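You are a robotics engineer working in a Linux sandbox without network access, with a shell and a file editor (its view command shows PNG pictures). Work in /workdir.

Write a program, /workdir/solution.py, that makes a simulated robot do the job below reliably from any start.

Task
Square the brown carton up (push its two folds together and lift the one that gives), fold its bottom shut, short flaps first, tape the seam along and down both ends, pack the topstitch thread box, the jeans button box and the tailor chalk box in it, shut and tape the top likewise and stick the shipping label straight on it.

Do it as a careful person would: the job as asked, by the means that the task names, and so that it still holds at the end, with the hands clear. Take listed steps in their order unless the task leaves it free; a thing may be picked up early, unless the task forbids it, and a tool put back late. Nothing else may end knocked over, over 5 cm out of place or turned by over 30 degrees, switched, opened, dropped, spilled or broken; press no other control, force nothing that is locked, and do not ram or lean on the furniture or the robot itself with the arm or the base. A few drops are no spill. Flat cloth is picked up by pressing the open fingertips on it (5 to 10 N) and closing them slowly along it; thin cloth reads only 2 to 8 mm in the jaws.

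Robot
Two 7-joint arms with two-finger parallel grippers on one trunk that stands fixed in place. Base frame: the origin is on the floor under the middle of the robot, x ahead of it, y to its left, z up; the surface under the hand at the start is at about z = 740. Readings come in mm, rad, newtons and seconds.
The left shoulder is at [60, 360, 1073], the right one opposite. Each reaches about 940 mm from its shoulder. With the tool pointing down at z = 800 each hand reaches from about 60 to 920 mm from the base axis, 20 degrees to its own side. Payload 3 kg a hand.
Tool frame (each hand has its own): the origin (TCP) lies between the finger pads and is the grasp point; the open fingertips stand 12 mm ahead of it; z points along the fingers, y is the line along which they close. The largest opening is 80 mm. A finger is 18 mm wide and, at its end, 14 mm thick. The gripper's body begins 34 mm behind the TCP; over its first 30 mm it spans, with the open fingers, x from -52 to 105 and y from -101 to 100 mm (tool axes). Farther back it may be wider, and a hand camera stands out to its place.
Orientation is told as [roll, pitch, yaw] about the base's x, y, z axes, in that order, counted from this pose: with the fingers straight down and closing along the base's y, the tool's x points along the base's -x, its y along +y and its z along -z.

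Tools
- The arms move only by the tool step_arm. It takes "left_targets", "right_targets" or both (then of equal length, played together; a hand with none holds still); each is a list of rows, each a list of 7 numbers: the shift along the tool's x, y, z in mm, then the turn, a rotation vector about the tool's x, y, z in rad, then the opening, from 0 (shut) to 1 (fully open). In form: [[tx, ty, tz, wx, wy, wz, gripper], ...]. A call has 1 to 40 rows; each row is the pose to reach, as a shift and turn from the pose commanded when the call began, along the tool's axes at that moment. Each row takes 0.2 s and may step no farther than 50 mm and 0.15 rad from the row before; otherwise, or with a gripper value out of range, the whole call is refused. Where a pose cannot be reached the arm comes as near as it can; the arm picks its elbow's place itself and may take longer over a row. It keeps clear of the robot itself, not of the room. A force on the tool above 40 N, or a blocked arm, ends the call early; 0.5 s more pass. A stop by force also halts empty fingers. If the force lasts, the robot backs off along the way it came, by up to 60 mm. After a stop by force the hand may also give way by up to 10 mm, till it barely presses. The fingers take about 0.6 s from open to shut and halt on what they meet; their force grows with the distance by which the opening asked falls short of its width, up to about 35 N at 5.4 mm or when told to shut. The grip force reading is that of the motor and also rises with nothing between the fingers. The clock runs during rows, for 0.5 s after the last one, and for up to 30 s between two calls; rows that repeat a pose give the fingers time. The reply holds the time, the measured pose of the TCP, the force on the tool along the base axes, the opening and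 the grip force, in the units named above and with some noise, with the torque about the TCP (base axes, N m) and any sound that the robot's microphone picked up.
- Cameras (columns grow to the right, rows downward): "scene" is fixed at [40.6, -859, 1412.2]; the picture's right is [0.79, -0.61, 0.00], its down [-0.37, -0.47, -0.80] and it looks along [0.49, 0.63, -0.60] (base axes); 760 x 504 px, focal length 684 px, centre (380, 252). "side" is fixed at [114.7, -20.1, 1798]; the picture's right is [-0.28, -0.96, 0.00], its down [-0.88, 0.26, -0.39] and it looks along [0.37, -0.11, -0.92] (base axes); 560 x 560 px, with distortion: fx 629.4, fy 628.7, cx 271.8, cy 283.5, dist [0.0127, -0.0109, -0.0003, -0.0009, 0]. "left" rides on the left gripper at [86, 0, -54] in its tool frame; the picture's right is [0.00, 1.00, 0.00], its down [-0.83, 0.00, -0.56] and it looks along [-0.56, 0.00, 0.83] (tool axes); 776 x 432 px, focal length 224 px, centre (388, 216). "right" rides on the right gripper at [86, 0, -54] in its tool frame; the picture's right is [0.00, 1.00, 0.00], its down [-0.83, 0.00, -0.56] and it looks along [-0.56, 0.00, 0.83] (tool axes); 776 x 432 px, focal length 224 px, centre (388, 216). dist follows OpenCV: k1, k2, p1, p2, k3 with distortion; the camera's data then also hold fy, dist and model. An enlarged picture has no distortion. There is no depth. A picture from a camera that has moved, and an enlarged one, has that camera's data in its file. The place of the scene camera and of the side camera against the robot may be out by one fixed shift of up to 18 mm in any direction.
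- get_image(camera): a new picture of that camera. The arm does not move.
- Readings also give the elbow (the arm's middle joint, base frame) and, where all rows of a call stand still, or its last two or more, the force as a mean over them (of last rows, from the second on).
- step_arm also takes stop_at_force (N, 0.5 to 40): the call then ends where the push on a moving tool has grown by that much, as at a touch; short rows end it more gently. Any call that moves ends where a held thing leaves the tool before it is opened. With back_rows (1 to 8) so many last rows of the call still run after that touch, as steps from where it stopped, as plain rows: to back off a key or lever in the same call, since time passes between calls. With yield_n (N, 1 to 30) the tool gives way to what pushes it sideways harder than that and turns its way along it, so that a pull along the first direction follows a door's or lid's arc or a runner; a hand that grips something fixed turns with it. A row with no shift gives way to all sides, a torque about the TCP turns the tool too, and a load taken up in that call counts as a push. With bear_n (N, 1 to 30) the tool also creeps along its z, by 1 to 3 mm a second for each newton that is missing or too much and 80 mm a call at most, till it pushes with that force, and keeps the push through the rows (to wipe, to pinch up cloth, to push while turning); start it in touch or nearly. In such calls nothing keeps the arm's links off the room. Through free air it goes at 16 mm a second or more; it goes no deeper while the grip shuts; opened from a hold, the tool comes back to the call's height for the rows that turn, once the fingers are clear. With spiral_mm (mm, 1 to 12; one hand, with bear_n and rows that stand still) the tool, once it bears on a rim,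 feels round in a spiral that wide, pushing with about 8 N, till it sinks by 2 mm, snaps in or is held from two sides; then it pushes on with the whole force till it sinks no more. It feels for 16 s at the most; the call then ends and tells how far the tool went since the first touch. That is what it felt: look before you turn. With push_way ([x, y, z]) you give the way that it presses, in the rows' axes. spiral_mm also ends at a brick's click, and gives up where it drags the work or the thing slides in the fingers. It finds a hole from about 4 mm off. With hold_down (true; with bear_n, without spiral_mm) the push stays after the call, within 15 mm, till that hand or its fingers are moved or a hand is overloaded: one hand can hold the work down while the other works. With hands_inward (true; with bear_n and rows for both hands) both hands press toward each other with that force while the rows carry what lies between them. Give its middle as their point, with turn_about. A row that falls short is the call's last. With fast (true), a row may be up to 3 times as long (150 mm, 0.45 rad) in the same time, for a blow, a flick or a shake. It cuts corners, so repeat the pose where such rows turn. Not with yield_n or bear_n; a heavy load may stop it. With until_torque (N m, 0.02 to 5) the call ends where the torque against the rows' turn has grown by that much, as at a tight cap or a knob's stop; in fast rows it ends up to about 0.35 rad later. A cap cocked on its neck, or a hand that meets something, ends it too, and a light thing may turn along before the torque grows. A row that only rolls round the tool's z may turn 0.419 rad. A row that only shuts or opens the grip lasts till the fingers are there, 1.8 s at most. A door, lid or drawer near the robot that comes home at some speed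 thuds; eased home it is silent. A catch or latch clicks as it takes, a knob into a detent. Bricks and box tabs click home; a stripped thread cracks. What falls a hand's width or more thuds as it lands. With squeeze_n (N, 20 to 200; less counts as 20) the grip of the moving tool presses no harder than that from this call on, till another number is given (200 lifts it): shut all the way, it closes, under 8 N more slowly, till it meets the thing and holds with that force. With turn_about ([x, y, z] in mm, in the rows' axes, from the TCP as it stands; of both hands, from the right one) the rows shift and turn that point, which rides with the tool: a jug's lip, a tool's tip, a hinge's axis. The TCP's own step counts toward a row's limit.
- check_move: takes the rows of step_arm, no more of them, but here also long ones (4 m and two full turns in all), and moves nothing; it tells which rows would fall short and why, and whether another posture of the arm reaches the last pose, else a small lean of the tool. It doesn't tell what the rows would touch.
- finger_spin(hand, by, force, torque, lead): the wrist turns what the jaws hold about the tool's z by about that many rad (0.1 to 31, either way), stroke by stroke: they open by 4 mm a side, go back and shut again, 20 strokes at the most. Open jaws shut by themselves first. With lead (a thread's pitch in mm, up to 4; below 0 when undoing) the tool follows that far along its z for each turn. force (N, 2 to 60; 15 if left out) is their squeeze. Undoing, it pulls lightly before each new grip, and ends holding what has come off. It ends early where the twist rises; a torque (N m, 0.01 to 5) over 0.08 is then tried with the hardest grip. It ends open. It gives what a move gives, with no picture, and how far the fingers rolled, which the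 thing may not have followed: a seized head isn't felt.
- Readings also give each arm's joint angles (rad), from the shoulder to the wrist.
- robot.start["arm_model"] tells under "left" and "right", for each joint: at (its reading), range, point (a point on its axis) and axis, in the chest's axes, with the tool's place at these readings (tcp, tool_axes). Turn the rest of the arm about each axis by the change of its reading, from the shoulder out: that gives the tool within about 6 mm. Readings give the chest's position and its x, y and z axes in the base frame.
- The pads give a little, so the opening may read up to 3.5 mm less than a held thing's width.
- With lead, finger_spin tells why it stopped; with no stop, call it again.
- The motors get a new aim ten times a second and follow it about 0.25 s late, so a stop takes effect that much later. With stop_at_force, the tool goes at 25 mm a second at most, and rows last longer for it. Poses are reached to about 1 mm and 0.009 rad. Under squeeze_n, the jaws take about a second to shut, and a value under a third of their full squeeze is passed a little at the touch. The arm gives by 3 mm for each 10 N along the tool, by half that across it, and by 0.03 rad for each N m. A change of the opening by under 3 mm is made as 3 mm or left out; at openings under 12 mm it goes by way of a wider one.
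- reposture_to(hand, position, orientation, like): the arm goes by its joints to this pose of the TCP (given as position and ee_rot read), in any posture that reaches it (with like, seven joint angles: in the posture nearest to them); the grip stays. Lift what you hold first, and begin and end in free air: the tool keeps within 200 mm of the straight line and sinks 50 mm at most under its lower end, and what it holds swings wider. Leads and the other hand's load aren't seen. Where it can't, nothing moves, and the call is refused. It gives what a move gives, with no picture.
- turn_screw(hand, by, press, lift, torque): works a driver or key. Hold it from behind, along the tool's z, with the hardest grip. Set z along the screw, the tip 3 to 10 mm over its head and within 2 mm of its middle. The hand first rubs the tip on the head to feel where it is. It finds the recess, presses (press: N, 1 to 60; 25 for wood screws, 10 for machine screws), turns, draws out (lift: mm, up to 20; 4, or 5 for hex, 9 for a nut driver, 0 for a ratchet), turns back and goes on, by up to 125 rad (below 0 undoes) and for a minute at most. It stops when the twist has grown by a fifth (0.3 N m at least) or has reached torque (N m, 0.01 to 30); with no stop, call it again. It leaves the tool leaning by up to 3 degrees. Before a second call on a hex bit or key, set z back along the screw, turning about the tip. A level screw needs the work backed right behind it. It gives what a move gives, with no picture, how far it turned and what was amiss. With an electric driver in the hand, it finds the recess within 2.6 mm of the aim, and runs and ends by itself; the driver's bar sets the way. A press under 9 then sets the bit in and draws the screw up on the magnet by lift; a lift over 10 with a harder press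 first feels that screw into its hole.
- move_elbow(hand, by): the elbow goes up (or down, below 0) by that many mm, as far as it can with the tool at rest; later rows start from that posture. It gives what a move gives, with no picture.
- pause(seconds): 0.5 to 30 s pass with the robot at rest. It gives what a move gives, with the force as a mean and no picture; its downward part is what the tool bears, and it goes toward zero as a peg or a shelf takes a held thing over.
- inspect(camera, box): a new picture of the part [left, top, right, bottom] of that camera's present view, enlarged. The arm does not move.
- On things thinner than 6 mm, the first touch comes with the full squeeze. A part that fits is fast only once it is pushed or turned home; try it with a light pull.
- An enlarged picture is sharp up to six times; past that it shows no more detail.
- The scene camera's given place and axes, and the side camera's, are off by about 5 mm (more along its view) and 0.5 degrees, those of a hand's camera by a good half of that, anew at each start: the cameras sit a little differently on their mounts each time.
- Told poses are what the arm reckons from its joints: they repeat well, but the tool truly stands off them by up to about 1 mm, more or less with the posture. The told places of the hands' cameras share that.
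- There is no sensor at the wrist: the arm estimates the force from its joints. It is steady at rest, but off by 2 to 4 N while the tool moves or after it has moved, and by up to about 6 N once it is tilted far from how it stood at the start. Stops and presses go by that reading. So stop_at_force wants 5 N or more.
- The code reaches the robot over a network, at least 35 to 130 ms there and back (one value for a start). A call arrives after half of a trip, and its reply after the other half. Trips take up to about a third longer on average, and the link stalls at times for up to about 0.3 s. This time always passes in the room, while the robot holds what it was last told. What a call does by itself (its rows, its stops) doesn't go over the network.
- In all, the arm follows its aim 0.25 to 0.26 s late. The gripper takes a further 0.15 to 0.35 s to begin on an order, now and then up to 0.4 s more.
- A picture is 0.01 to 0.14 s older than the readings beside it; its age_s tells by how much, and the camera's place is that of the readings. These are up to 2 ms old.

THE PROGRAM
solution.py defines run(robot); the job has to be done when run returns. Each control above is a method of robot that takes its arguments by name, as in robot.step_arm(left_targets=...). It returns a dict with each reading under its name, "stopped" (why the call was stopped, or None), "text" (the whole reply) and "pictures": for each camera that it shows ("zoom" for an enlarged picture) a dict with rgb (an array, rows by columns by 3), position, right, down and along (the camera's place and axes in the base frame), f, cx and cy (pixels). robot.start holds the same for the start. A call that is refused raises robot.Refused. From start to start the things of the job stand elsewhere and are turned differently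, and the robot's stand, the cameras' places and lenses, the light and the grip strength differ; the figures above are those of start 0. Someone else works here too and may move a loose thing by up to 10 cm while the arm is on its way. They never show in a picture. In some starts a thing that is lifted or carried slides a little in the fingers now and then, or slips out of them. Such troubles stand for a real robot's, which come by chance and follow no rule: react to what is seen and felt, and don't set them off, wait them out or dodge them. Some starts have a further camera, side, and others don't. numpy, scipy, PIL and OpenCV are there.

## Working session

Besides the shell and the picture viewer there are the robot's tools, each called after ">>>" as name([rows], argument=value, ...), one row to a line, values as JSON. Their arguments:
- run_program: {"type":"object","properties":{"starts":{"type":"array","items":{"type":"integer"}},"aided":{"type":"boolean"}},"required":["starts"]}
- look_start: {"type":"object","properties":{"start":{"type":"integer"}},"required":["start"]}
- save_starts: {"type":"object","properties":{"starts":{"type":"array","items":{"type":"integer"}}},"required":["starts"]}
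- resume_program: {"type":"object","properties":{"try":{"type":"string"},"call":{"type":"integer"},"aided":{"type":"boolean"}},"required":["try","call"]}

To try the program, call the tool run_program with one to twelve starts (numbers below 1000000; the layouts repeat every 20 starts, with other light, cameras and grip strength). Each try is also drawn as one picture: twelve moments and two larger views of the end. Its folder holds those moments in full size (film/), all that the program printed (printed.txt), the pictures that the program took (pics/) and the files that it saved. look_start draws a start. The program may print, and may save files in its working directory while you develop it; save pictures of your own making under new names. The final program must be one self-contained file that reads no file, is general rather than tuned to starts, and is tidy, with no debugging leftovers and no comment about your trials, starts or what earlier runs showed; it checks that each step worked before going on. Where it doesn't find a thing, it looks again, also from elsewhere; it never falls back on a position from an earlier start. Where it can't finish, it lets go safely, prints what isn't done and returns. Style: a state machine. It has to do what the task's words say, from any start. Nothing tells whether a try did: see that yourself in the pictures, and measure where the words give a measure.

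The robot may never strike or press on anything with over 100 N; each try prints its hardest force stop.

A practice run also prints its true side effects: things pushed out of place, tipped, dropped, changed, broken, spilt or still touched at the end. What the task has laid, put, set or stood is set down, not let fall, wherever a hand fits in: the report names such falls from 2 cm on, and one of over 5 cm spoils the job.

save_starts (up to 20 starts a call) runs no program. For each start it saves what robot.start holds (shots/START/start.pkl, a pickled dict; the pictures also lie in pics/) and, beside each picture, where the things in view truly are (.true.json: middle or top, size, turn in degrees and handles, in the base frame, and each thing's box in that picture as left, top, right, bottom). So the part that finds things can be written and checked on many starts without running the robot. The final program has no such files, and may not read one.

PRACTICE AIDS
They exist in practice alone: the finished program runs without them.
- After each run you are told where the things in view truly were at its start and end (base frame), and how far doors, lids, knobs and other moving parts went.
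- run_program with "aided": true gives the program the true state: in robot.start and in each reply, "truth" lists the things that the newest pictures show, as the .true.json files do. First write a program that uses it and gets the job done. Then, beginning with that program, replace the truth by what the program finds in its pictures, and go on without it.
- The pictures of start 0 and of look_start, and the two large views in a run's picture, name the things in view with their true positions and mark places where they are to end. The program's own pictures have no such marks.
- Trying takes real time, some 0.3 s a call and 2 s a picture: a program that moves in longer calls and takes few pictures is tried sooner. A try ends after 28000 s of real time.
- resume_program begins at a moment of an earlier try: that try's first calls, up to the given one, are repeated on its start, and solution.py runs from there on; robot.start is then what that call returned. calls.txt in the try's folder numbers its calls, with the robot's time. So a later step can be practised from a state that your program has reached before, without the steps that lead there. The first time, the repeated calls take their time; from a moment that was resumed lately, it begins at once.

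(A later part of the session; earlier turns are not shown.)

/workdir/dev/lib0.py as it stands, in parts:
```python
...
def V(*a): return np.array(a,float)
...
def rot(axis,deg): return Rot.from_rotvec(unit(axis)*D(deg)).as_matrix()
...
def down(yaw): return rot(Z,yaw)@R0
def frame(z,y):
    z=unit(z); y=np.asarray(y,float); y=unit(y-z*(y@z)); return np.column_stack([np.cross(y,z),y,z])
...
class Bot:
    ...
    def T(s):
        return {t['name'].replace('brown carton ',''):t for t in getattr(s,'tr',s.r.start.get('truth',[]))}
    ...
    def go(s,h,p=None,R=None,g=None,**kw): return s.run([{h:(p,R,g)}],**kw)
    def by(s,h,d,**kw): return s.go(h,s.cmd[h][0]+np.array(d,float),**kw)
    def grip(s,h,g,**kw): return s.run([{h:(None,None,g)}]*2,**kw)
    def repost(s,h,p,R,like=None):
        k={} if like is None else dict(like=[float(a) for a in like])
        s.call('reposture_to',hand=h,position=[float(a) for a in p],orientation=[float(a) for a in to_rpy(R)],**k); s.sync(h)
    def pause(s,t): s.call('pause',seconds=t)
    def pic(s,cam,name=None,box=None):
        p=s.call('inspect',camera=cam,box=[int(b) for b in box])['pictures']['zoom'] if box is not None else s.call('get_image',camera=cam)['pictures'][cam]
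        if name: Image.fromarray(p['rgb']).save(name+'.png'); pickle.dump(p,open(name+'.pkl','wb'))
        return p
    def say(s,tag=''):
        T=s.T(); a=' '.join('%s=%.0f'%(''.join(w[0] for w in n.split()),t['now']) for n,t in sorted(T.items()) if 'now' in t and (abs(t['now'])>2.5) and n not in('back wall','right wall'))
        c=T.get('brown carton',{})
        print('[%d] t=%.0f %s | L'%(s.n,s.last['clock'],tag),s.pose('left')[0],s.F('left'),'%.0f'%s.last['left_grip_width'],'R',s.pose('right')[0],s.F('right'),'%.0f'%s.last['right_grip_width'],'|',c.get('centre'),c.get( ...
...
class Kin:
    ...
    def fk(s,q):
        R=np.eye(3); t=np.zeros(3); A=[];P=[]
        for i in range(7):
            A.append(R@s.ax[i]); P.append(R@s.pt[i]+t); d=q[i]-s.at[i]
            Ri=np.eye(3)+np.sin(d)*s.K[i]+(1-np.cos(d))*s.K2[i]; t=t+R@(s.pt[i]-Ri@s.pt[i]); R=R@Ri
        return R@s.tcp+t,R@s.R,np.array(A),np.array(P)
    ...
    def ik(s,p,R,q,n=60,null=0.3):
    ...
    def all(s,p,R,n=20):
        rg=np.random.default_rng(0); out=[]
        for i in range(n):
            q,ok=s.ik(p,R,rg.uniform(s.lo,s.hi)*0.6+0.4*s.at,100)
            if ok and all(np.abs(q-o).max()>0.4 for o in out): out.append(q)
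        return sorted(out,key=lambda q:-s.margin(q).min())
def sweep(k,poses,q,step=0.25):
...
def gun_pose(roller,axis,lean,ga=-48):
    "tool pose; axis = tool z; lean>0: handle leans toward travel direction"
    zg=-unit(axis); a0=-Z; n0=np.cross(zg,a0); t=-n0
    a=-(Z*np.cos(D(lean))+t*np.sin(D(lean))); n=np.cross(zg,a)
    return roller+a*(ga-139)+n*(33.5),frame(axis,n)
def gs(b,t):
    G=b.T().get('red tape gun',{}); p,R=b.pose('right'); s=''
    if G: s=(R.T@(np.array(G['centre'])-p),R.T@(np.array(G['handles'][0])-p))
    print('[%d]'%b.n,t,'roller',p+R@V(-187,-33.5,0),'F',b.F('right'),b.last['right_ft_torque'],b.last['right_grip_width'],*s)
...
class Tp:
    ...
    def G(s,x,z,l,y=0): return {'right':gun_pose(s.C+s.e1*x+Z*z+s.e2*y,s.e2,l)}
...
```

```bash
cd /workdir; cat >> dev/lib0.py <<'E'
def tip_pose(P,n,R):
    "TCP so that the fingertips touch, at P, a face of outward normal n"
    e=min((R[:,0]*k+R[:,2]*12 for k in (-9,9)),key=lambda v:v@n)
    return P-R[:,2]*12-n*((e-R[:,2]*12)@n)
def turn_ways(M0,M1,yaw0,yaw1,sense,lift,tilt=28,half=78.75,n=12):
    out=[]
    for a in np.linspace(0,1,n+1):
        e1=rot(Z,yaw0+(yaw1-yaw0)*a)@X; e2=np.cross(Z,e1); M=M0+(M1-M0)*a+Z*lift*min(1,3*a,3*(1-a)); w={}
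        for h,s in (('left',1),('right',-1)):
            Rb=frame(-s*e2,np.cross(-s*e2,-Z))
            R=rot(e2,sense*180*a)@Rb@rot(Y,tilt*np.cos(np.pi*a))
            w[h]=(tip_pose(M+s*e2*half,s*e2,R),R)
        out.append(w)
    return out
E
cat > dev/ik3.py <<'E'
exec(open('/workdir/dev/lib0.py').read())
st=pickle.load(open('/workdir/shots/7/start.pkl','rb')); K={h:Kin(st,h) for h in ('left','right')}
for yaw0,yaw1,M1 in ((20,20,V(476,-259,814)),(20,0,V(476,-259,814)),(0,0,V(476,-259,814)),(20,45,V(476,-230,814))):
  for sense in (1,-1):
    W=turn_ways(V(476,-259,845),M1,yaw0,yaw1,sense,90)
    for h in K:
        k=K[h]
        if sense==1 and yaw1==20: print(h,W[0][h][1],W[-1][h][1])
        for q in k.all(*W[0][h],n=12)[:4]:
            ok,m,Q=sweep(k,[w[h] for w in W],q)
            if ok: print(yaw0,yaw1,sense,h,m,np.round(Q[0],1),np.round(Q[-1],1),'elbow',k.fk(Q[0])[3][3])
E
python3 dev/ik3.py
```

```text
left [[-0.2  0.9  0.3]
 [ 0.4  0.3 -0.8]
 [-0.9  0.  -0.5]] [[ 0.2 -0.9  0.3]
 [-0.4 -0.3 -0.8]
 [ 0.9 -0.  -0.5]]
right [[ 0.2 -0.9 -0.3]
 [-0.4 -0.3  0.8]
 [-0.9  0.  -0.5]] [[-0.2  0.9 -0.3]
 [ 0.4  0.3  0.8]
 [ 0.9  0.  -0.5]]
20 20 1 right (np.float64(0.81), np.int64(4)) [-0.6  0.5  0.3  2.1  0.7  1.3 -2.6] [-0.2  0.6 -0.1  2.1  0.8  1.4  0.4] elbow [ 260.4 -462.1 1309.7]
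20 20 1 right (np.float64(0.83), np.int64(4)) [ 0.   0.5 -0.3  2.1  0.9  1.5 -2.8] [ 0.1  0.6 -0.4  2.1  1.   1.5  0.3] elbow [ 284.8 -383.7 1308.6]
20 20 1 right (np.float64(0.68), np.int64(3)) [ 1.8 -1.  -2.1  2.2  0.   1.1 -2.1] [ 1.9 -0.9 -2.2  2.2  0.1  1.1  0.9] elbow [ 189.1 -622.9 1217.2]
20 0 1 left (np.float64(0.26), np.int64(5)) [ 1.3  0.6 -0.4  2.1  2.6  0.6 -2.6] [0.3 0.8 0.5 1.9 1.9 0.5 0.4] elbow [ 155.9  142.4 1296.7]
20 0 1 left (np.float64(0.09), np.int64(5)) [-1.3 -0.8  2.2  2.1  2.6  0.8 -2.2] [-1.6 -0.9  2.3  2.   2.3  1.2  0.8] elbow [  52.4   83.5 1246.5]
20 0 1 right (np.float64(0.58), np.int64(4)) [-0.6  0.5  0.3  2.1  0.7  1.3 -2.6] [-0.3  0.4  0.   2.4  1.1  1.2  0.3] elbow [ 260.4 -462.1 1309.7]
20 0 1 right (np.float64(0.59), np.int64(4)) [ 0.   0.5 -0.3  2.1  0.9  1.5 -2.8] [ 0.2  0.5 -0.5  2.4  1.2  1.4  0.3] elbow [ 284.8 -383.7 1308.6]
20 0 1 right (np.float64(0.53), np.int64(4)) [ 1.8 -1.  -2.1  2.2  0.   1.1 -2.1] [ 1.8 -0.8 -2.2  2.4  0.5  0.8  0.7] elbow [ 189.1 -622.9 1217.2]
0 0 1 left (np.float64(0.46), np.int64(5)) [ 0.4  0.7  0.4  1.9  1.9  0.5 -2.6] [0.3 0.8 0.5 1.9 1.9 0.5 0.4] elbow [ 277.5  228.8 1278.2]
0 0 1 left (np.float64(0.46), np.int64(5)) [ 0.7  0.6  0.1  2.   2.   0.7 -2.6] [0.3 0.8 0.5 1.9 1.9 0.5 0.4] elbow [ 241.2  193.1 1287.3]
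0 0 1 left (np.float64(0.39), np.int64(6)) [-0.3  1.3  1.3  2.   0.8 -0.2 -2.2] [0.3 0.8 0.5 1.9 1.9 0.5 0.4] elbow [ 382.2  361.9 1126.4]
0 0 1 left (np.float64(0.37), np.int64(2)) [-0.2  1.3  1.   2.1 -0.5 -0.2 -1. ] [0.3 0.8 0.5 1.9 1.9 0.5 0.4] elbow [ 383.3  369.3 1118. ]
0 0 1 right (np.float64(0.53), np.int64(4)) [ 0.2  0.4 -0.5  2.4  1.2  1.4 -2.8] [ 0.3  0.5 -0.6  2.4  1.3  1.4  0.3] elbow [ 251.9 -368.7 1337.1]
0 0 1 right (np.float64(0.52), np.int64(4)) [-0.4  0.3  0.   2.4  1.1  1.2 -2.7] [-0.2  0.4 -0.1  2.4  1.1  1.3  0.3] elbow [ 231.1 -426.1 1343.1]
0 0 1 right (np.float64(0.48), np.int64(4)) [ 1.6 -0.8 -2.   2.5  0.3  0.8 -2.3] [ 1.8 -0.8 -2.2  2.4  0.5  0.8  0.7] elbow [ 138.3 -613.9 1262.7]
20 45 1 right (np.float64(0.89), np.int64(4)) [-0.6  0.5  0.3  2.1  0.7  1.3 -2.6] [-0.   0.7 -0.1  1.8  0.6  1.6  0.4] elbow [ 260.4 -462.1 1309.7]
20 45 1 right (np.float64(0.85), np.int64(7)) [ 0.   0.5 -0.3  2.1  0.9  1.5 -2.8] [ 0.1  0.8 -0.3  1.8  0.7  1.7  0.3] elbow [ 284.8 -383.7 1308.6]
20 45 1 right (np.float64(0.61), np.int64(2)) [ 1.8 -1.  -2.1  2.2  0.   1.1 -2.1] [ 2.2 -1.1 -2.2  1.8 -0.1  1.4  0.9] elbow [ 189.1 -622.9 1217.2]
```

```bash
cd /workdir; python3 - <<'E'
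exec(open('/workdir/dev/lib0.py').read())
st=pickle.load(open('/workdir/shots/7/start.pkl','rb'))
np.set_printoptions(precision=2)
for h in ('left','right'):
    k=Kin(st,h); print(k.lo,k.hi); p,R,A,P=k.fk(np.zeros(7)); print(p,R); print(A); print(P)
print(st['arm_model'].keys(), st['arm_model']['left'].keys())
E
```

```text
[-2.86 -1.73 -2.86  0.1  -2.86 -0.58 -3.65] [2.86 1.73 2.86 3.04 2.86 3.12 2.08]
[ -28.03  360.15 1980.  ] [[ 1. -0. -0.]
 [ 0.  1.  0.]
 [ 0. -0.  1.]]
[[ 0.  0. -1.]
 [ 0.  1.  0.]
 [-0.  0. -1.]
 [ 0.  1. -0.]
 [-0. -0. -1.]
 [-0.  1. -0.]
 [ 0. -0. -1.]]
[[  60.    360.1  1073.  ]
 [  60.    360.1  1073.  ]
 [  60.06  360.07 1388.99]
 [ 142.51  360.13 1388.98]
 [  60.01  360.08 1773.01]
 [  60.01  360.08 1773.01]
 [ -28.02  360.06 1880.  ]]
[-2.86 -1.73 -2.86  0.1  -2.86 -0.58 -3.65] [2.86 1.73 2.86 3.04 2.86 3.12 2.08]
[ -28.04 -359.97 1979.98] [[ 1.  0.  0.]
 [-0.  1. -0.]
 [-0.  0.  1.]]
[[ 0.  0.  1.]
 [-0.  1.  0.]
 [ 0.  0.  1.]
 [-0.  1.  0.]
 [ 0. -0.  1.]
 [-0.  1.  0.]
 [ 0. -0.  1.]]
[[  60.   -359.9  1073.  ]
 [  60.   -359.9  1073.  ]
 [  59.99 -359.93 1388.99]
 [ 142.47 -359.84 1388.96]
 [  59.92 -359.96 1772.95]
 [  59.92 -359.96 1772.95]
 [ -28.07 -359.98 1879.98]]
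dict_keys(['left', 'right']) dict_keys(['at', 'range', 'point', 'axis', 'slides', 'tcp', 'tool_axes'])
```

```bash
cd /workdir; cat > dev/col.py <<'E'
exec(open('/workdir/dev/lib0.py').read())
st=pickle.load(open('/workdir/shots/7/start.pkl','rb')); K={h:Kin(st,h) for h in ('left','right')}
def caps(k,q,gun=False):
    p,R,A,P=k.fk(q); S=P[1]; E=P[3]; W=P[5]; sg=np.sign(k.ax[0][2])
    up=A[2]*sg; fa=A[4]*sg; j6=A[5]; x,y,z=R.T
    return {'col':(S-Z*333,S,62),'sh':(S-A[1]*72,S+A[1]*72,58),'up':(S,S+up*230,60),'up2':(S+up*230,E,60),'el':(E-A[3]*55,E+A[3]*55,57),
      'fa':(W-fa*290,W-fa*190,57),'fa2':(W-fa*190+j6*30,W+j6*88,43),'wr':(W,W+j6*80,50),'j7':(p-z*245,p-z*140,48),
      'bulge':(p-z*132,p-z*132+(y-x)*0.707*62,26),'hand':(p-z*62-y*75,p-z*62+y*75,29),'hand2':(p-z*90-y*70,p-z*90+y*70,26),'cam':(p-z*67-x*32,p-z*67+x*92,24),'fing':(p-y*45,p+y*45,13),
      **({'handle':(p+x*92,p-x*20,16),'roll':(p-x*82+y*26,p-x*82+y*26,58),'nose':(p-x*82,p-x*187-y*33,26)} if gun else {})}
def sd(a,b):
    t=np.linspace(0,1,9)[:,None]; A=a[0]+t*(a[1]-a[0]); d=b[1]-b[0]; u=np.clip((A-b[0])@d/(d@d+1e-9),0,1)[:,None]
    return np.linalg.norm(A-b[0]-u*d,axis=1).min()-a[2]-b[2]
def clear(c1,c2): return min((round(sd(a,b)),n,m) for n,a in c1.items() for m,b in c2.items())
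def own(c): return clear({n:c[n] for n in c if n in('hand','hand2','cam','handle','j7','wr','bulge')},{n:c[n] for n in('col','sh','up')})
def low(c): return min((round(min(a[0][2],a[1][2])-a[2]),n) for n,a in c.items() if n not in('col','fing'))
def r1(q): return np.round(q,2).tolist()
E
cat > dev/ik4.py <<'E'
exec(open('/workdir/dev/col.py').read())
ql=np.array([-1.517,-0.55,2.447,1.972,1.401,0.393,-1.34]); print('j6 axis',K['left'].fk(ql)[2][5].round(2))
for yaw in (0,5,10,15,20):
  for C in (V(476,-259,919),V(495,-259,919),V(495,-290,919),V(495,-225,919)):
    e1=rot(Z,yaw)@X; e2=np.cross(Z,e1); k=K['right']
    P=[gun_pose(C+e1*x+Z*z,e2,l) for x,z,l in((150,-40,-10),(127,13,-10),(0,13,10),(-110,13,25),(-134,6,48),(-128,-45,48),(-128,-45,36),(-150,-45,36))]
    q,_=k.ik(*P[0],np.array([-0.1,0.4,-0.3,1.8,0.9,1.8,0.3]),100); ok,m,Q=sweep(k,P,q)
    o=min(own(caps(k,q,True)) for q in Q)
    W=turn_ways(C*V(1,1,0)+Z*845,V(476,-290,820),yaw,-5,1,90,tilt=35); res=[]
    for h in K:
        best=None
        for q in K[h].all(*W[0][h],n=8)[:4]:
            ok2,m2,Q2=sweep(K[h],[w[h] for w in W],q)
            if ok2 and (best is None or m2>best[0]): best=(m2,r1(Q2[0]))
        res.append(best and (float(best[0][0]),int(best[0][1])))
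    print(yaw,C,'tape',ok,float(m[0]),int(m[1]),o,'turn',res)
E
python3 dev/ik4.py
```

```text
j6 axis [-0.1  0.8 -0.6]
0 [ 476. -259.  919.] tape False 0.0 4 (-13, 'cam', 'sh') turn [(0.45, 5), (0.45, 4)]
0 [ 495. -259.  919.] tape False 0.0 4 (6, 'cam', 'sh') turn [(0.46, 5), (0.46, 4)]
0 [ 495. -290.  919.] tape False 0.0 4 (0, 'handle', 'sh') turn [(0.46, 5), (0.47, 4)]
0 [ 495. -225.  919.] tape False 0.0 4 (28, 'cam', 'sh') turn [(0.47, 5), (0.45, 4)]
5 [ 476. -259.  919.] tape False 0.0 4 (-14, 'handle', 'sh') turn [(0.4, 5), (0.46, 4)]
5 [ 495. -259.  919.] tape True 0.01 4 (7, 'handle', 'sh') turn [(0.41, 5), (0.47, 4)]
5 [ 495. -290.  919.] tape True 0.07 4 (12, 'handle', 'sh') turn [(0.41, 5), (0.48, 4)]
5 [ 495. -225.  919.] tape False 0.0 4 (12, 'cam', 'sh') turn [(0.42, 5), (0.46, 4)]
10 [ 476. -259.  919.] tape True 0.07 4 (-3, 'handle', 'sh') turn [(0.35, 5), (0.48, 4)]
10 [ 495. -259.  919.] tape True 0.11 4 (22, 'handle', 'sh') turn [(0.36, 5), (0.48, 4)]
10 [ 495. -290.  919.] tape True 0.17 4 (39, 'handle', 'sh') turn [(0.35, 5), (0.49, 4)]
10 [ 495. -225.  919.] tape True 0.04 4 (20, 'handle', 'sh') turn [(0.37, 5), (0.48, 4)]
15 [ 476. -259.  919.] tape True 0.17 4 (23, 'handle', 'sh') turn [(0.3, 5), (0.49, 4)]
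15 [ 495. -259.  919.] tape True 0.21 4 (48, 'handle', 'sh') turn [(0.31, 5), (0.49, 4)]
15 [ 495. -290.  919.] tape True 0.27 4 (56, 'handle', 'col') turn [(0.31, 5), (0.5, 4)]
15 [ 495. -225.  919.] tape True 0.14 4 (34, 'handle', 'sh') turn [(0.32, 5), (0.49, 4)]
20 [ 476. -259.  919.] tape True 0.26 4 (45, 'handle', 'col') turn [(0.25, 5), (0.5, 4)]
20 [ 495. -259.  919.] tape True 0.31 4 (64, 'handle', 'col') turn [(0.27, 5), (0.51, 4)]
20 [ 495. -290.  919.] tape True 0.38 4 (68, 'handle', 'col') turn [(0.26, 5), (0.51, 4)]
20 [ 495. -225.  919.] tape True 0.24 4 (59, 'handle', 'sh') turn [(0.28, 5), (0.5, 4)]
```

```bash
cd /workdir; sed -i 's/j6=A\[5\];/j6=-A[5];/' dev/col.py; cat > dev/ik4.py <<'E'
exec(open('/workdir/dev/col.py').read())
W=turn_ways(V(476,-259,842),V(476,-275,817),20,-5,1,90,tilt=35)
for h in K:
    for q in K[h].all(*W[0][h],n=16)[:5]:
        ok2,m2,Q2=sweep(K[h],[w[h] for w in W],q)
        if ok2: print(h,m2,r1(Q2[0]),r1(Q2[6]),r1(Q2[-1]),min(low(caps(K[h],q)) for q in Q2),min(own(caps(K[h],q)) for q in Q2))
E
python3 dev/ik4.py
```

```text
left (np.float64(0.27), np.int64(5)) [1.4, 0.6, -0.47, 2.01, 2.47, 0.53, -2.44] [0.27, 0.61, 0.51, 2.09, 2.29, 1.02, -1.4] [0.51, 0.73, 0.37, 1.83, 1.63, 0.49, 0.72] (788, 'cam') (319, 'j7', 'sh')
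left (np.float64(0.11), np.int64(5)) [-1.24, -0.9, 2.15, 2.08, 2.49, 0.78, -2.06] [-1.67, -0.68, 2.43, 2.16, 2.63, 1.42, -0.99] [-1.57, -0.96, 2.26, 1.89, 2.14, 1.15, 0.94] (788, 'cam') (306, 'j7', 'sh')
right (np.float64(0.48), np.int64(4)) [0.16, 0.48, -0.42, 2.17, 0.92, 1.42, -2.79] [-0.06, 0.55, -0.41, 2.16, 1.14, 1.98, -1.25] [0.19, 0.39, -0.52, 2.46, 1.24, 1.24, 0.32] (788, 'cam') (159, 'wr', 'sh')
right (np.float64(0.48), np.int64(4)) [-0.58, 0.45, 0.34, 2.2, 0.66, 1.21, -2.62] [-0.59, 0.51, 0.14, 2.18, 1.0, 1.77, -1.16] [-0.39, 0.33, 0.05, 2.47, 1.11, 1.06, 0.38] (788, 'cam') (179, 'wr', 'col')
right (np.float64(0.44), np.int64(4)) [1.76, -0.94, -2.02, 2.24, -0.06, 1.02, -2.08] [1.7, -0.88, -2.14, 2.24, 0.58, 1.36, -0.83] [1.74, -0.62, -2.13, 2.53, 0.62, 0.7, 0.7] (788, 'cam') (133, 'wr', 'sh')
```

```bash
cd /workdir; cat > dev/e24.py <<'E'
def run(robot):
    b=Bot(robot); t=Tp(b,V(477,-259,919)); C,e1,e2=t.C,t.e1,t.e2
    b.run([{'left':(b.cmd['left'][0]+Z*40,),**t.G(-165,40,30)}],v=15); b.run([{'left':(b.cmd['left'][0]+Z*80+e2*120,),**t.G(-60,80,10,-150)}],v=30)
    c=V(469,-571,769); a=rot(Z,10)@X; n=np.cross(Z,a); g=c-48*a-15.5*n
    b.go('right',g+Z*250,down(10),v=30,w=0.08); b.go('right',g+Z*15); b.go('right',g-Z*5,stop_at_force=6,v=5); gs(b,'down'); b.grip('right',0.55); b.by('right',Z*200); print(b.T().get('red tape gun'))
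    W=turn_ways(V(477,-259,842),V(476,-275,817),20,-5,1,90,tilt=35,half=78.75-3,n=18)
    like={'left':[1.4,0.6,-0.47,2.01,2.47,0.53,-2.44],'right':[-0.2,0.46,0,2.2,0.8,1.3,-2.7]}; S={'left':1,'right':-1}
    for h in S: b.repost(h,W[0][h][0]+e2*S[h]*50+Z*170,W[0][h][1],like[h]); print(b.last[h+'_joint angles'])
    b.run([{h:(W[0][h][0]+e2*S[h]*25+Z*dz,W[0][h][1],1) for h in S} for dz in (60,0)],v=25); b.say('beside')
    b.run([W[0]],v=4); b.pause(0.6); b.say('clamp'); b.pic('scene','s0')
    for i in range(1,18,3):
        b.run([{h:(w[h][0]+Z*8,w[h][1]) for h in w} for w in W[i:i+3]],v=12,w=0.06); b.pause(0.6); b.say('turn'); b.pic('scene','s%d'%(i//3+1))
    b.run([{h:(W[-1][h][0]-Z*dz,) for h in S} for dz in (0,2)],v=2); b.pause(0.6); b.say('down')
    e2=rot(Z,-5)@Y
    b.run([{h:(b.cmd[h][0]+e2*S[h]*30,) for h in S}],v=5); b.say('free'); print(b.last['left_joint angles'],b.last['right_joint angles'])
    b.run([{h:(b.cmd[h][0]+e2*S[h]*30+Z*200,) for h in S}]); b.pic('scene','s7'); b.say('up')
E
dev/mk e24.py
```

```text
(no output)
```

>>> resume_program(try="035_start7", call=224, aided=true)

```text
start 7: the program ran to its end; ended at 461 s after 36 calls; force stops 0; side effects: none; picture: runs/036_start7/film.png
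truly, at the start (base frame, mm): brown carton middle [485.0, -200.0, 742.0], turned -90.0 degrees; topstitch thread box middle [515.0, 164.0, 757.0], turned 78.0 degrees; brown carton inside top [440.0, -200.0, 818.0], turned -90.0 degrees; jeans button box middle [348.0, -5.0, 755.0], turned -48.0 degrees; tailor chalk box middle [327.0, 236.0, 752.0], turned 91.0 degrees; shipping label middle [595.0, 80.0, 815.0], turned -90.0 degrees; label feeder middle [621.0, 80.0, 777.0], turned -90.0 degrees; brown carton back top flap middle [574.0, -350.0, 751.0], turned to 0.0 degrees (shut 90.0, open 0.0); brown carton front top flap middle [574.0, -200.0, 742.0], turned to 0.0 degrees (shut 90.0, open 0.0); brown carton left top flap middle [570.0, -165.0, 748.0], turned to 0.0 degrees (shut 90.0, open 0.0); brown carton back wall middle [485.0, -350.0, 751.0], turned to 178.0 degrees (shut 90.0, open 0.0); carton leaflet middle [814.0, -250.0, 873.0], turned -90.0 degrees; brown carton right top flap middle [570.0, -385.0, 744.0], turned to -0.0 degrees (shut 90.0, open 0.0); brown carton left wall middle [485.0, -165.0, 748.0], turned to 2.0 degrees (shut 90.0, open 0.0); brown carton right wall middle [485.0, -385.0, 744.0], turned to 2.0 degrees (shut 90.0, open 0.0); brown carton back bottom flap middle [396.0, -350.0, 751.0], turned to 0.0 degrees (shut 90.0, open 0.0)
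truly, at the end (base frame, mm): brown carton middle [412.0, -347.0, 866.0], turned -5.0 degrees; topstitch thread box middle [515.0, 164.0, 757.0], turned 78.0 degrees; brown carton inside top [419.0, -270.0, 911.0], turned -5.0 degrees; jeans button box middle [348.0, -5.0, 755.0], turned -48.0 degrees; tailor chalk box middle [327.0, 236.0, 752.0], turned 91.0 degrees; shipping label middle [595.0, 88.0, 815.0], turned -93.0 degrees; brown carton back bottom flap middle [429.0, -232.0, 917.0], turned to 90.4 degrees (shut 90.0, open 0.0); brown carton front bottom flap middle [416.0, -309.0, 917.0], turned to 90.5 degrees (shut 90.0, open 0.0); brown carton back wall middle [432.0, -194.0, 866.0], turned to 92.5 degrees (shut 90.0, open 0.0); brown carton right bottom flap middle [496.0, -276.0, 907.0], turned to 99.3 degrees (shut 90.0, open 0.0); brown carton right wall middle [534.0, -280.0, 866.0], turned to 87.5 degrees (shut 90.0, open 0.0); brown carton left bottom flap middle [348.0, -265.0, 906.0], turned to 100.4 degrees (shut 90.0, open 0.0); brown carton back top flap middle [432.0, -194.0, 778.0], turned to -0.5 degrees (shut 90.0, open 0.0); brown carton front top flap middle [412.0, -346.0, 778.0], turned to 0.8 degrees (shut 90.0, open 0.0); brown carton left wall middle [311.0, -260.0, 866.0], turned to 87.5 degrees (shut 90.0, open 0.0); red tape gun middle [470.0, -568.0, 769.0], turned 10.0 degrees
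truly, parts that move: brown carton back top flap turns from 90 (shut) to 0 (open) degrees: 0 at the start, -1 to 1 on the way, -0.5 at the end; brown carton front top flap turns from 90 (shut) to 0 (open) degrees: 0 at the start, 0 to 1.4 on the way, 0.8 at the end; brown carton left top flap turns from 90 (shut) to 0 (open) degrees: 0 at the start, 0 to 0 on the way, 0 at the end; brown carton back wall turns from 90 (shut) to 0 (open) degrees: 178 at the start, 92.5 to 178 on the way, 92.5 at the end; brown carton right top flap turns from 90 (shut) to 0 (open) degrees: -0 at the start, -0 to -0 on the way, -0 at the end; brown carton left wall turns from 90 (shut) to 0 (open) degrees: 2 at the start, 2 to 87.5 on the way, 87.5 at the end; brown carton right wall turns from 90 (shut) to 0 (open) degrees: 2 at the start, 2 to 87.5 on the way, 87.5 at the end; brown carton back bottom flap turns from 90 (shut) to 0 (open) degrees: 0 at the start, 0 to 90.6 on the way, 90.4 at the end
anded pose now lies on the row's line, as far along as t"]
[5] down roller [ 615.6 -594.1  771.4] F [ 1.6  0.7 -3.7] [-0.18, 0.28, -0.13] 22.0 [-48.2  17.7   1. ] [45.3 -0.2  0. ]
{'name': 'red tape gun', 'centre': [470.0, -568.0, 769.0], 'size': [307.0, 125.0, 58.0], 'yaw': 10.0, 'tilt': 0, 'foot_top_z': [740.0, 798.0], 'handles': [[381.0, -602.0, 769.0]]}
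[1.389, 0.124, -0.421, 2.201, 2.049, 0.264, -2.169]
[-0.326, 0.183, -0.031, 2.056, 0.677, 1.635, -2.505]
[10] t=424 beside | L [ 437.4 -150.7  850. ] [-1.5  0.3 -0.9] 79 R [ 516.  -368.4  849.6] [-0.6  2.2 -1.6] 80 | [501.0, -334.0, 866.0] 20.0 90 bbf=90 fbf=90 lbf=101 lw=88 rbf=100
[12] t=427 clamp | L [ 445.9 -170.8  847.8] [-4.6  7.6 -1.1] 79 R [ 508.8 -347.1  849.3] [ 3.8 -5.3 -2.5] 80 | [500.0, -332.0, 866.0] 20.0 90 bbf=90 fbf=90 lbf=101 lw=88 rbf=100
[15] t=432 turn | L [ 454.9 -170.9  895.3] [-3.7  7.1 -0.9] 79 R [ 505.  -350.9  896.8] [ 2.3 -5.2 -1.7] 80 | [494.0, -337.0, 866.0] 16.0 90 bbf=90 fbf=90 lbf=101 lw=88 rbf=100
[18] t=436 turn | L [ 462.3 -173.4  932.2] [-3.1  6.7 -2.1] 80 R [ 498.7 -354.8  933.4] [-0.1 -2.6 -3.4] 80 | [482.0, -343.0, 880.0] 13.0 90 bbf=90 fbf=90 lbf=101 lw=88 rbf=100
[21] t=441 turn | L [ 466.6 -177.4  928.5] [-3.7  8.2  2.5] 79 R [ 488.6 -356.9  928.6] [ 0.8 -4.9 -0. ] 80 | [458.0, -348.0, 866.0] 9.0 90 bbf=90 fbf=90 lbf=101 lw=88 rbf=99
[24] t=445 turn | L [ 468.4 -177.3  923.8] [-0.6  7.  -0.7] 80 R [ 477.9 -362.2  925.3] [ 1.1 -3.1 -3.1] 80 | [430.0, -350.0, 872.0] 4.0 91 bbf=90 fbf=90 lbf=101 lw=88 rbf=99
[27] t=450 turn | L [ 474.9 -178.7  878.5] [-2.2  8.2 -1.5] 79 R [ 471.1 -365.7  879.5] [ 0.6 -4.8 -2.4] 80 | [418.0, -348.0, 866.0] -1.0 90 bbf=90 fbf=90 lbf=100 lw=88 rbf=99
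[30] t=454 turn | L [ 485.4 -181.7  831.8] [-0.6  7.5 -0.1] 79 R [ 467.5 -367.9  832.1] [-0.5 -5.  -1.8] 80 | [412.0, -346.0, 866.0] -5.0 90 bbf=90 fbf=90 lbf=100 lw=88 rbf=99
[33] t=457 down | L [ 485.  -181.6  821.3] [-1.3  6.8  1.2] 79 R [ 467.2 -367.5  822.1] [-0.7 -4.2 -1.6] 80 | [412.0, -346.0, 866.0] -5.0 90 bbf=90 fbf=90 lbf=100 lw=88 rbf=99
[34] t=459 free | L [ 486.4 -154.8  821.6] [-1.2  0.6  0.5] 79 R [ 465.3 -394.7  822.1] [-0.2  2.2 -2.7] 80 | [412.0, -347.0, 866.0] -5.0 90 bbf=90 fbf=90 lbf=100 rbf=99
[0.703, 0.661, 0.091, 1.904, 1.751, 0.653, 0.689] [-0.241, 0.356, -0.159, 2.442, 1.108, 1.143, 0.347]
[36] t=461 up | L [ 488.8 -124.9 1021.8] [-0.8  2.6  0.4] 79 R [ 462.4 -425.3 1021. ] [-0.3  1.9 -2.5] 80 | [412.0, -347.0, 866.0] -5.0 90 bbf=90 fbf=90 lbf=100 lw=88 rbf=99
```

```bash
cd /workdir; dev/mont -c 3 -w 520 's?' abort
```

```text
/workdir/runs/036_start7 8
```

View /workdir/v/a.png

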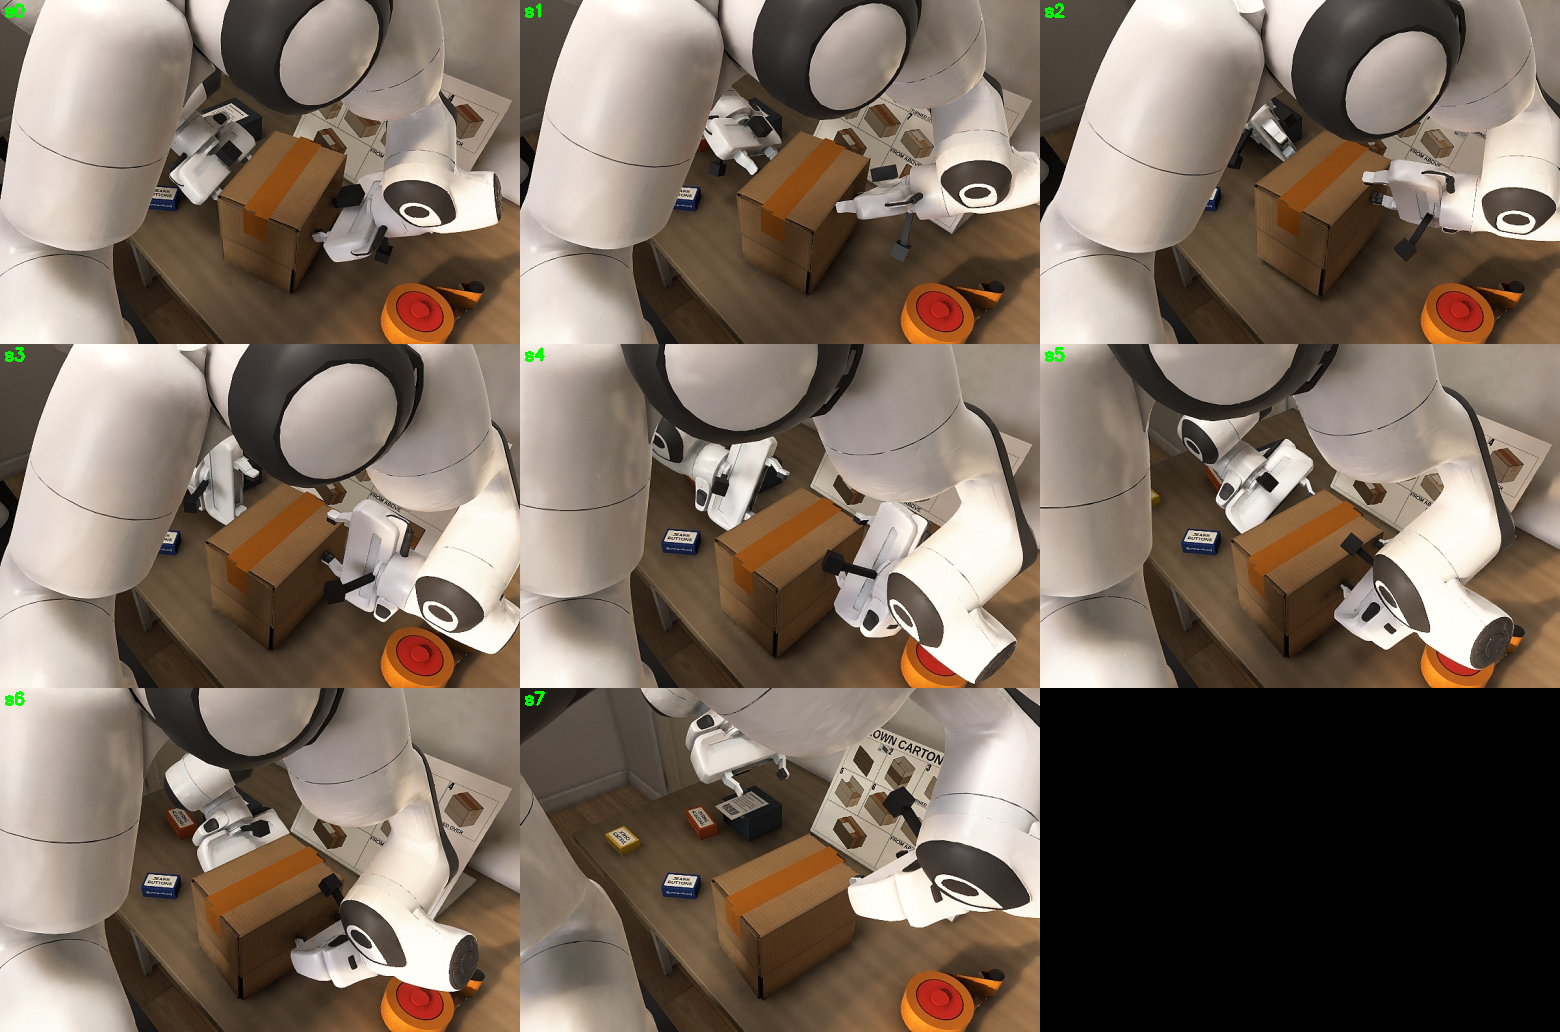

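```bash
cd /workdir; python3 - <<'E'
s=open('dev/e24.py').read()
i=s.index("    b.run([W[0]],v=4)")
s=s[:i]+'''    b.run([W[0]],v=4); b.pause(0.6); b.say('clamp')
    for dz in (5,15,30): b.run([{h:(W[0][h][0]+Z*dz,) for h in S}],v=4); b.pause(0.6); b.say('lift')
    b.run([W[0]],v=4)
    W=turn_ways(V(477,-259,842),V(476,-275,817),20,-5,1,40,tilt=35,half=78.75-6,n=18)
    b.run([W[0]],v=4); b.pause(0.6); b.say('clamp')
    for dz in (15,50): b.run([{h:(W[0][h][0]+Z*dz,) for h in S}],v=4); b.pause(0.6); b.say('lift')
    for i in range(1,18,3):
        b.run([{h:(w[h][0]+Z*50,w[h][1]) for h in w} for w in W[i:i+3]],v=12,w=0.06); b.pause(0.6); b.say('turn'); b.pic('scene','s%d'%(i//3+1))
    b.run([W[-1]],v=4); b.pause(0.6); b.say('down')
    e2=rot(Z,-5)@Y
    b.run([{h:(b.cmd[h][0]+e2*S[h]*30,) for h in S}],v=5); b.say('free')
    b.run([{h:(b.cmd[h][0]+e2*S[h]*30+Z*200,) for h in S}]); b.pic('scene','s7'); b.say('up')
'''
open('dev/e24.py','w').write(s)
E
dev/mk e24.py
```

```text
(no output)
```

>>> resume_program(try="035_start7", call=224, aided=true)

```text
start 7: the program ran to its end; ended at 482 s after 48 calls; force stops 0; side effects: none; picture: runs/037_start7/film.png
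truly, at the start (base frame, mm): brown carton middle [485.0, -200.0, 742.0], turned -90.0 degrees; topstitch thread box middle [515.0, 164.0, 757.0], turned 78.0 degrees; brown carton inside top [440.0, -200.0, 818.0], turned -90.0 degrees; jeans button box middle [348.0, -5.0, 755.0], turned -48.0 degrees; tailor chalk box middle [327.0, 236.0, 752.0], turned 91.0 degrees; shipping label middle [595.0, 80.0, 815.0], turned -90.0 degrees; label feeder middle [621.0, 80.0, 777.0], turned -90.0 degrees; brown carton back top flap middle [574.0, -350.0, 751.0], turned to 0.0 degrees (shut 90.0, open 0.0); brown carton front top flap middle [574.0, -200.0, 742.0], turned to 0.0 degrees (shut 90.0, open 0.0); brown carton left top flap middle [570.0, -165.0, 748.0], turned to 0.0 degrees (shut 90.0, open 0.0); brown carton back wall middle [485.0, -350.0, 751.0], turned to 178.0 degrees (shut 90.0, open 0.0); carton leaflet middle [814.0, -250.0, 873.0], turned -90.0 degrees; brown carton right top flap middle [570.0, -385.0, 744.0], turned to -0.0 degrees (shut 90.0, open 0.0); brown carton left wall middle [485.0, -165.0, 748.0], turned to 2.0 degrees (shut 90.0, open 0.0); brown carton right wall middle [485.0, -385.0, 744.0], turned to 2.0 degrees (shut 90.0, open 0.0); brown carton back bottom flap middle [396.0, -350.0, 751.0], turned to 0.0 degrees (shut 90.0, open 0.0)
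truly, at the end (base frame, mm): brown carton middle [412.0, -346.0, 866.0], turned -5.0 degrees; topstitch thread box middle [515.0, 164.0, 757.0], turned 78.0 degrees; brown carton inside top [419.0, -269.0, 911.0], turned -5.0 degrees; jeans button box middle [348.0, -5.0, 755.0], turned -48.0 degrees; tailor chalk box middle [327.0, 236.0, 752.0], turned 91.0 degrees; shipping label middle [595.0, 88.0, 815.0], turned -93.0 degrees; brown carton back bottom flap middle [429.0, -231.0, 917.0], turned to 90.4 degrees (shut 90.0, open 0.0); brown carton front bottom flap middle [416.0, -308.0, 917.0], turned to 90.4 degrees (shut 90.0, open 0.0); brown carton back wall middle [432.0, -193.0, 866.0], turned to 92.6 degrees (shut 90.0, open 0.0); brown carton right bottom flap middle [496.0, -274.0, 907.0], turned to 99.3 degrees (shut 90.0, open 0.0); brown carton right wall middle [534.0, -279.0, 866.0], turned to 87.4 degrees (shut 90.0, open 0.0); brown carton left bottom flap middle [348.0, -265.0, 906.0], turned to 100.3 degrees (shut 90.0, open 0.0); brown carton back top flap middle [432.0, -193.0, 778.0], turned to -0.2 degrees (shut 90.0, open 0.0); brown carton front top flap middle [412.0, -345.0, 778.0], turned to 1.2 degrees (shut 90.0, open 0.0); brown carton left wall middle [311.0, -260.0, 866.0], turned to 87.4 degrees (shut 90.0, open 0.0); red tape gun middle [471.0, -568.0, 769.0], turned 10.0 degrees
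truly, parts that move: brown carton back top flap turns from 90 (shut) to 0 (open) degrees: 0 at the start, -0.6 to 0.1 on the way, -0.2 at the end; brown carton front top flap turns from 90 (shut) to 0 (open) degrees: 0 at the start, 0 to 1.3 on the way, 1.2 at the end; brown carton left top flap turns from 90 (shut) to 0 (open) degrees: 0 at the start, 0 to 0 on the way, 0 at the end; brown carton back wall turns from 90 (shut) to 0 (open) degrees: 178 at the start, 92.5 to 178 on the way, 92.6 at the end; brown carton right top flap turns from 90 (shut) to 0 (open) degrees: -0 at the start, -0 to -0 on the way, -0 at the end; brown carton left wall turns from 90 (shut) to 0 (open) degrees: 2 at the start, 2 to 87.5 on the way, 87.4 at the end; brown carton right wall turns from 90 (shut) to 0 (open) degrees: 2 at the start, 2 to 87.5 on the way, 87.4 at the end; brown carton back bottom flap turns from 90 (shut) to 0 (open) degrees: 0 at the start, 0 to 90.5 on the way, 90.4 at the end
f=90 lbf=101 lw=88 rbf=100
[16] t=434 lift | L [ 446.1 -171.2  863.1] [-3.1  9.  -0.7] 79 R [ 509.6 -347.1  864.6] [ 2.  -4.4 -3.6] 80 | [500.0, -333.0, 866.0] 20.0 90 bbf=90 fbf=90 lbf=101 lw=88 rbf=100
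[18] t=436 lift | L [ 446.  -171.3  878. ] [-2.1  8.  -0.3] 79 R [ 510.3 -347.3  879.9] [ 2.4 -4.8 -2.5] 80 | [500.0, -333.0, 866.0] 20.0 90 bbf=90 fbf=90 lbf=101 lw=88 rbf=100
[21] t=440 clamp | L [ 446.7 -171.3  847.2] [-6.2 12.9  0.5] 79 R [ 509.5 -347.2  850.2] [  4.4 -10.   -3.3] 80 | [500.0, -333.0, 866.0] 20.0 90 bbf=90 fbf=90 lbf=101 lw=88 rbf=100
[23] t=443 lift | L [ 447.1 -171.   862.7] [-8.2 13.4 -1.4] 79 R [ 509.6 -347.3  865.5] [ 4.  -8.7 -2.5] 80 | [500.0, -333.0, 866.0] 20.0 90 bbf=90 fbf=90 lbf=101 lw=88 rbf=100
[25] t=447 lift | L [ 447.2 -171.3  897.6] [-6.7 15.5 -0.8] 79 R [ 509.5 -347.7  900.4] [  4.9 -12.1  -3.9] 80 | [500.0, -333.0, 866.0] 20.0 90 bbf=90 fbf=90 lbf=101 lw=88 rbf=100
[27] t=451 turn | L [ 457.2 -171.3  911.7] [-5.2 12.1 -2.8] 80 R [ 506.  -350.   914.3] [ 3.6 -8.3 -2.4] 80 | [494.0, -337.0, 866.0] 16.0 90 bbf=90 fbf=90 lbf=101 lw=88 rbf=100
[30] t=455 turn | L [ 464.  -173.5  924.6] [-4.2 12.8  2.4] 79 R [ 499.  -353.5  925.8] [ 2.  -9.6 -3.1] 80 | [481.0, -342.0, 866.0] 12.0 90 bbf=90 fbf=90 lbf=101 lw=88 rbf=99
[33] t=460 turn | L [ 469.  -177.3  922.4] [-4.2 14.6  8.8] 78 R [ 490.1 -356.3  922. ] [ 5.4 -8.8  3.7] 79 | [462.0, -347.0, 866.0] 8.0 90 bbf=90 fbf=90 lbf=101 lw=88 rbf=99
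[36] t=464 turn | L [ 469.6 -177.6  915.5] [-2.2 13.   1.4] 80 R [ 478.6 -361.3  917.1] [ 0.5 -7.4 -2.5] 80 | [433.0, -349.0, 871.0] 4.0 90 bbf=90 fbf=90 lbf=100 lw=88 rbf=99
[39] t=469 turn | L [ 476.5 -178.8  896.9] [-2.1 14.4  3.1] 80 R [ 472.6 -364.5  897.6] [-0.9 -9.5 -1.7] 80 | [419.0, -348.0, 867.0] -1.0 90 bbf=90 fbf=90 lbf=100 lw=87 rbf=99
[42] t=473 turn | L [ 487.4 -181.1  873.5] [-2.1 14.7  0.1] 79 R [ 468.8 -367.   874.9] [ -1.4 -11.   -2.6] 80 | [412.0, -345.0, 866.0] -5.0 90 bbf=90 fbf=90 lbf=100 lw=87 rbf=99
[45] t=478 down | L [ 487.3 -181.4  822.9] [-0.2 13.2  0.3] 79 R [ 468.8 -367.3  824.8] [ -1.1 -10.2  -2.1] 80 | [412.0, -346.0, 866.0] -5.0 90 bbf=90 fbf=90 lbf=100 lw=87 rbf=99
[46] t=480 free | L [ 486.7 -157.8  823.6] [-0.3  0.6  0.1] 79 R [ 466.1 -392.1  824.2] [ 0.4  4.2 -1.9] 80 | [412.0, -346.0, 866.0] -5.0 90 bbf=90 fbf=90 lbf=100 rbf=99
[48] t=482 up | L [ 488.7 -127.4 1024.5] [-0.6  2.3  0.1] 79 R [ 462.1 -420.8 1024.3] [ 0.2  2.7 -1.9] 80 | [412.0, -346.0, 866.0] -5.0 90 bbf=90 fbf=90 lbf=100 lw=87 rbf=99
```

```bash
cd /workdir
python3 - <<'E'
s=open('dev/e24.py').read()
i=s.index("    W=turn_ways")
s=s[:i]+'''    def drag(tag,R,g,d):
        P=tip_pose(C+e2*0,Z,R); b.go('left',P+Z*60,R,g); b.go('left',P+Z*8,v=15); b.go('left',P-Z*3,v=3); b.pause(0.6); b.say(tag)
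        b.by('left',d,v=3); b.pause(0.6); b.say(' dragged'); b.by('left',-d,v=3); b.by('left',Z*60)
    drag('shut flat',down(-70),0,e1*15)
    drag('open flat',down(-70),1,e1*15)
    drag('open tilt',rot(e1,-20)@down(-70),1,e1*15)
    drag('shut tilt x',rot(e2,-15)@down(-70),0,e1*15)
    c=b.pic('left','l0'); b.pic('left','l1',[330,250,450,340])
'''
open('dev/e25.py','w').write(s)
E
dev/mk e25.py
```

```text
(no output)
```

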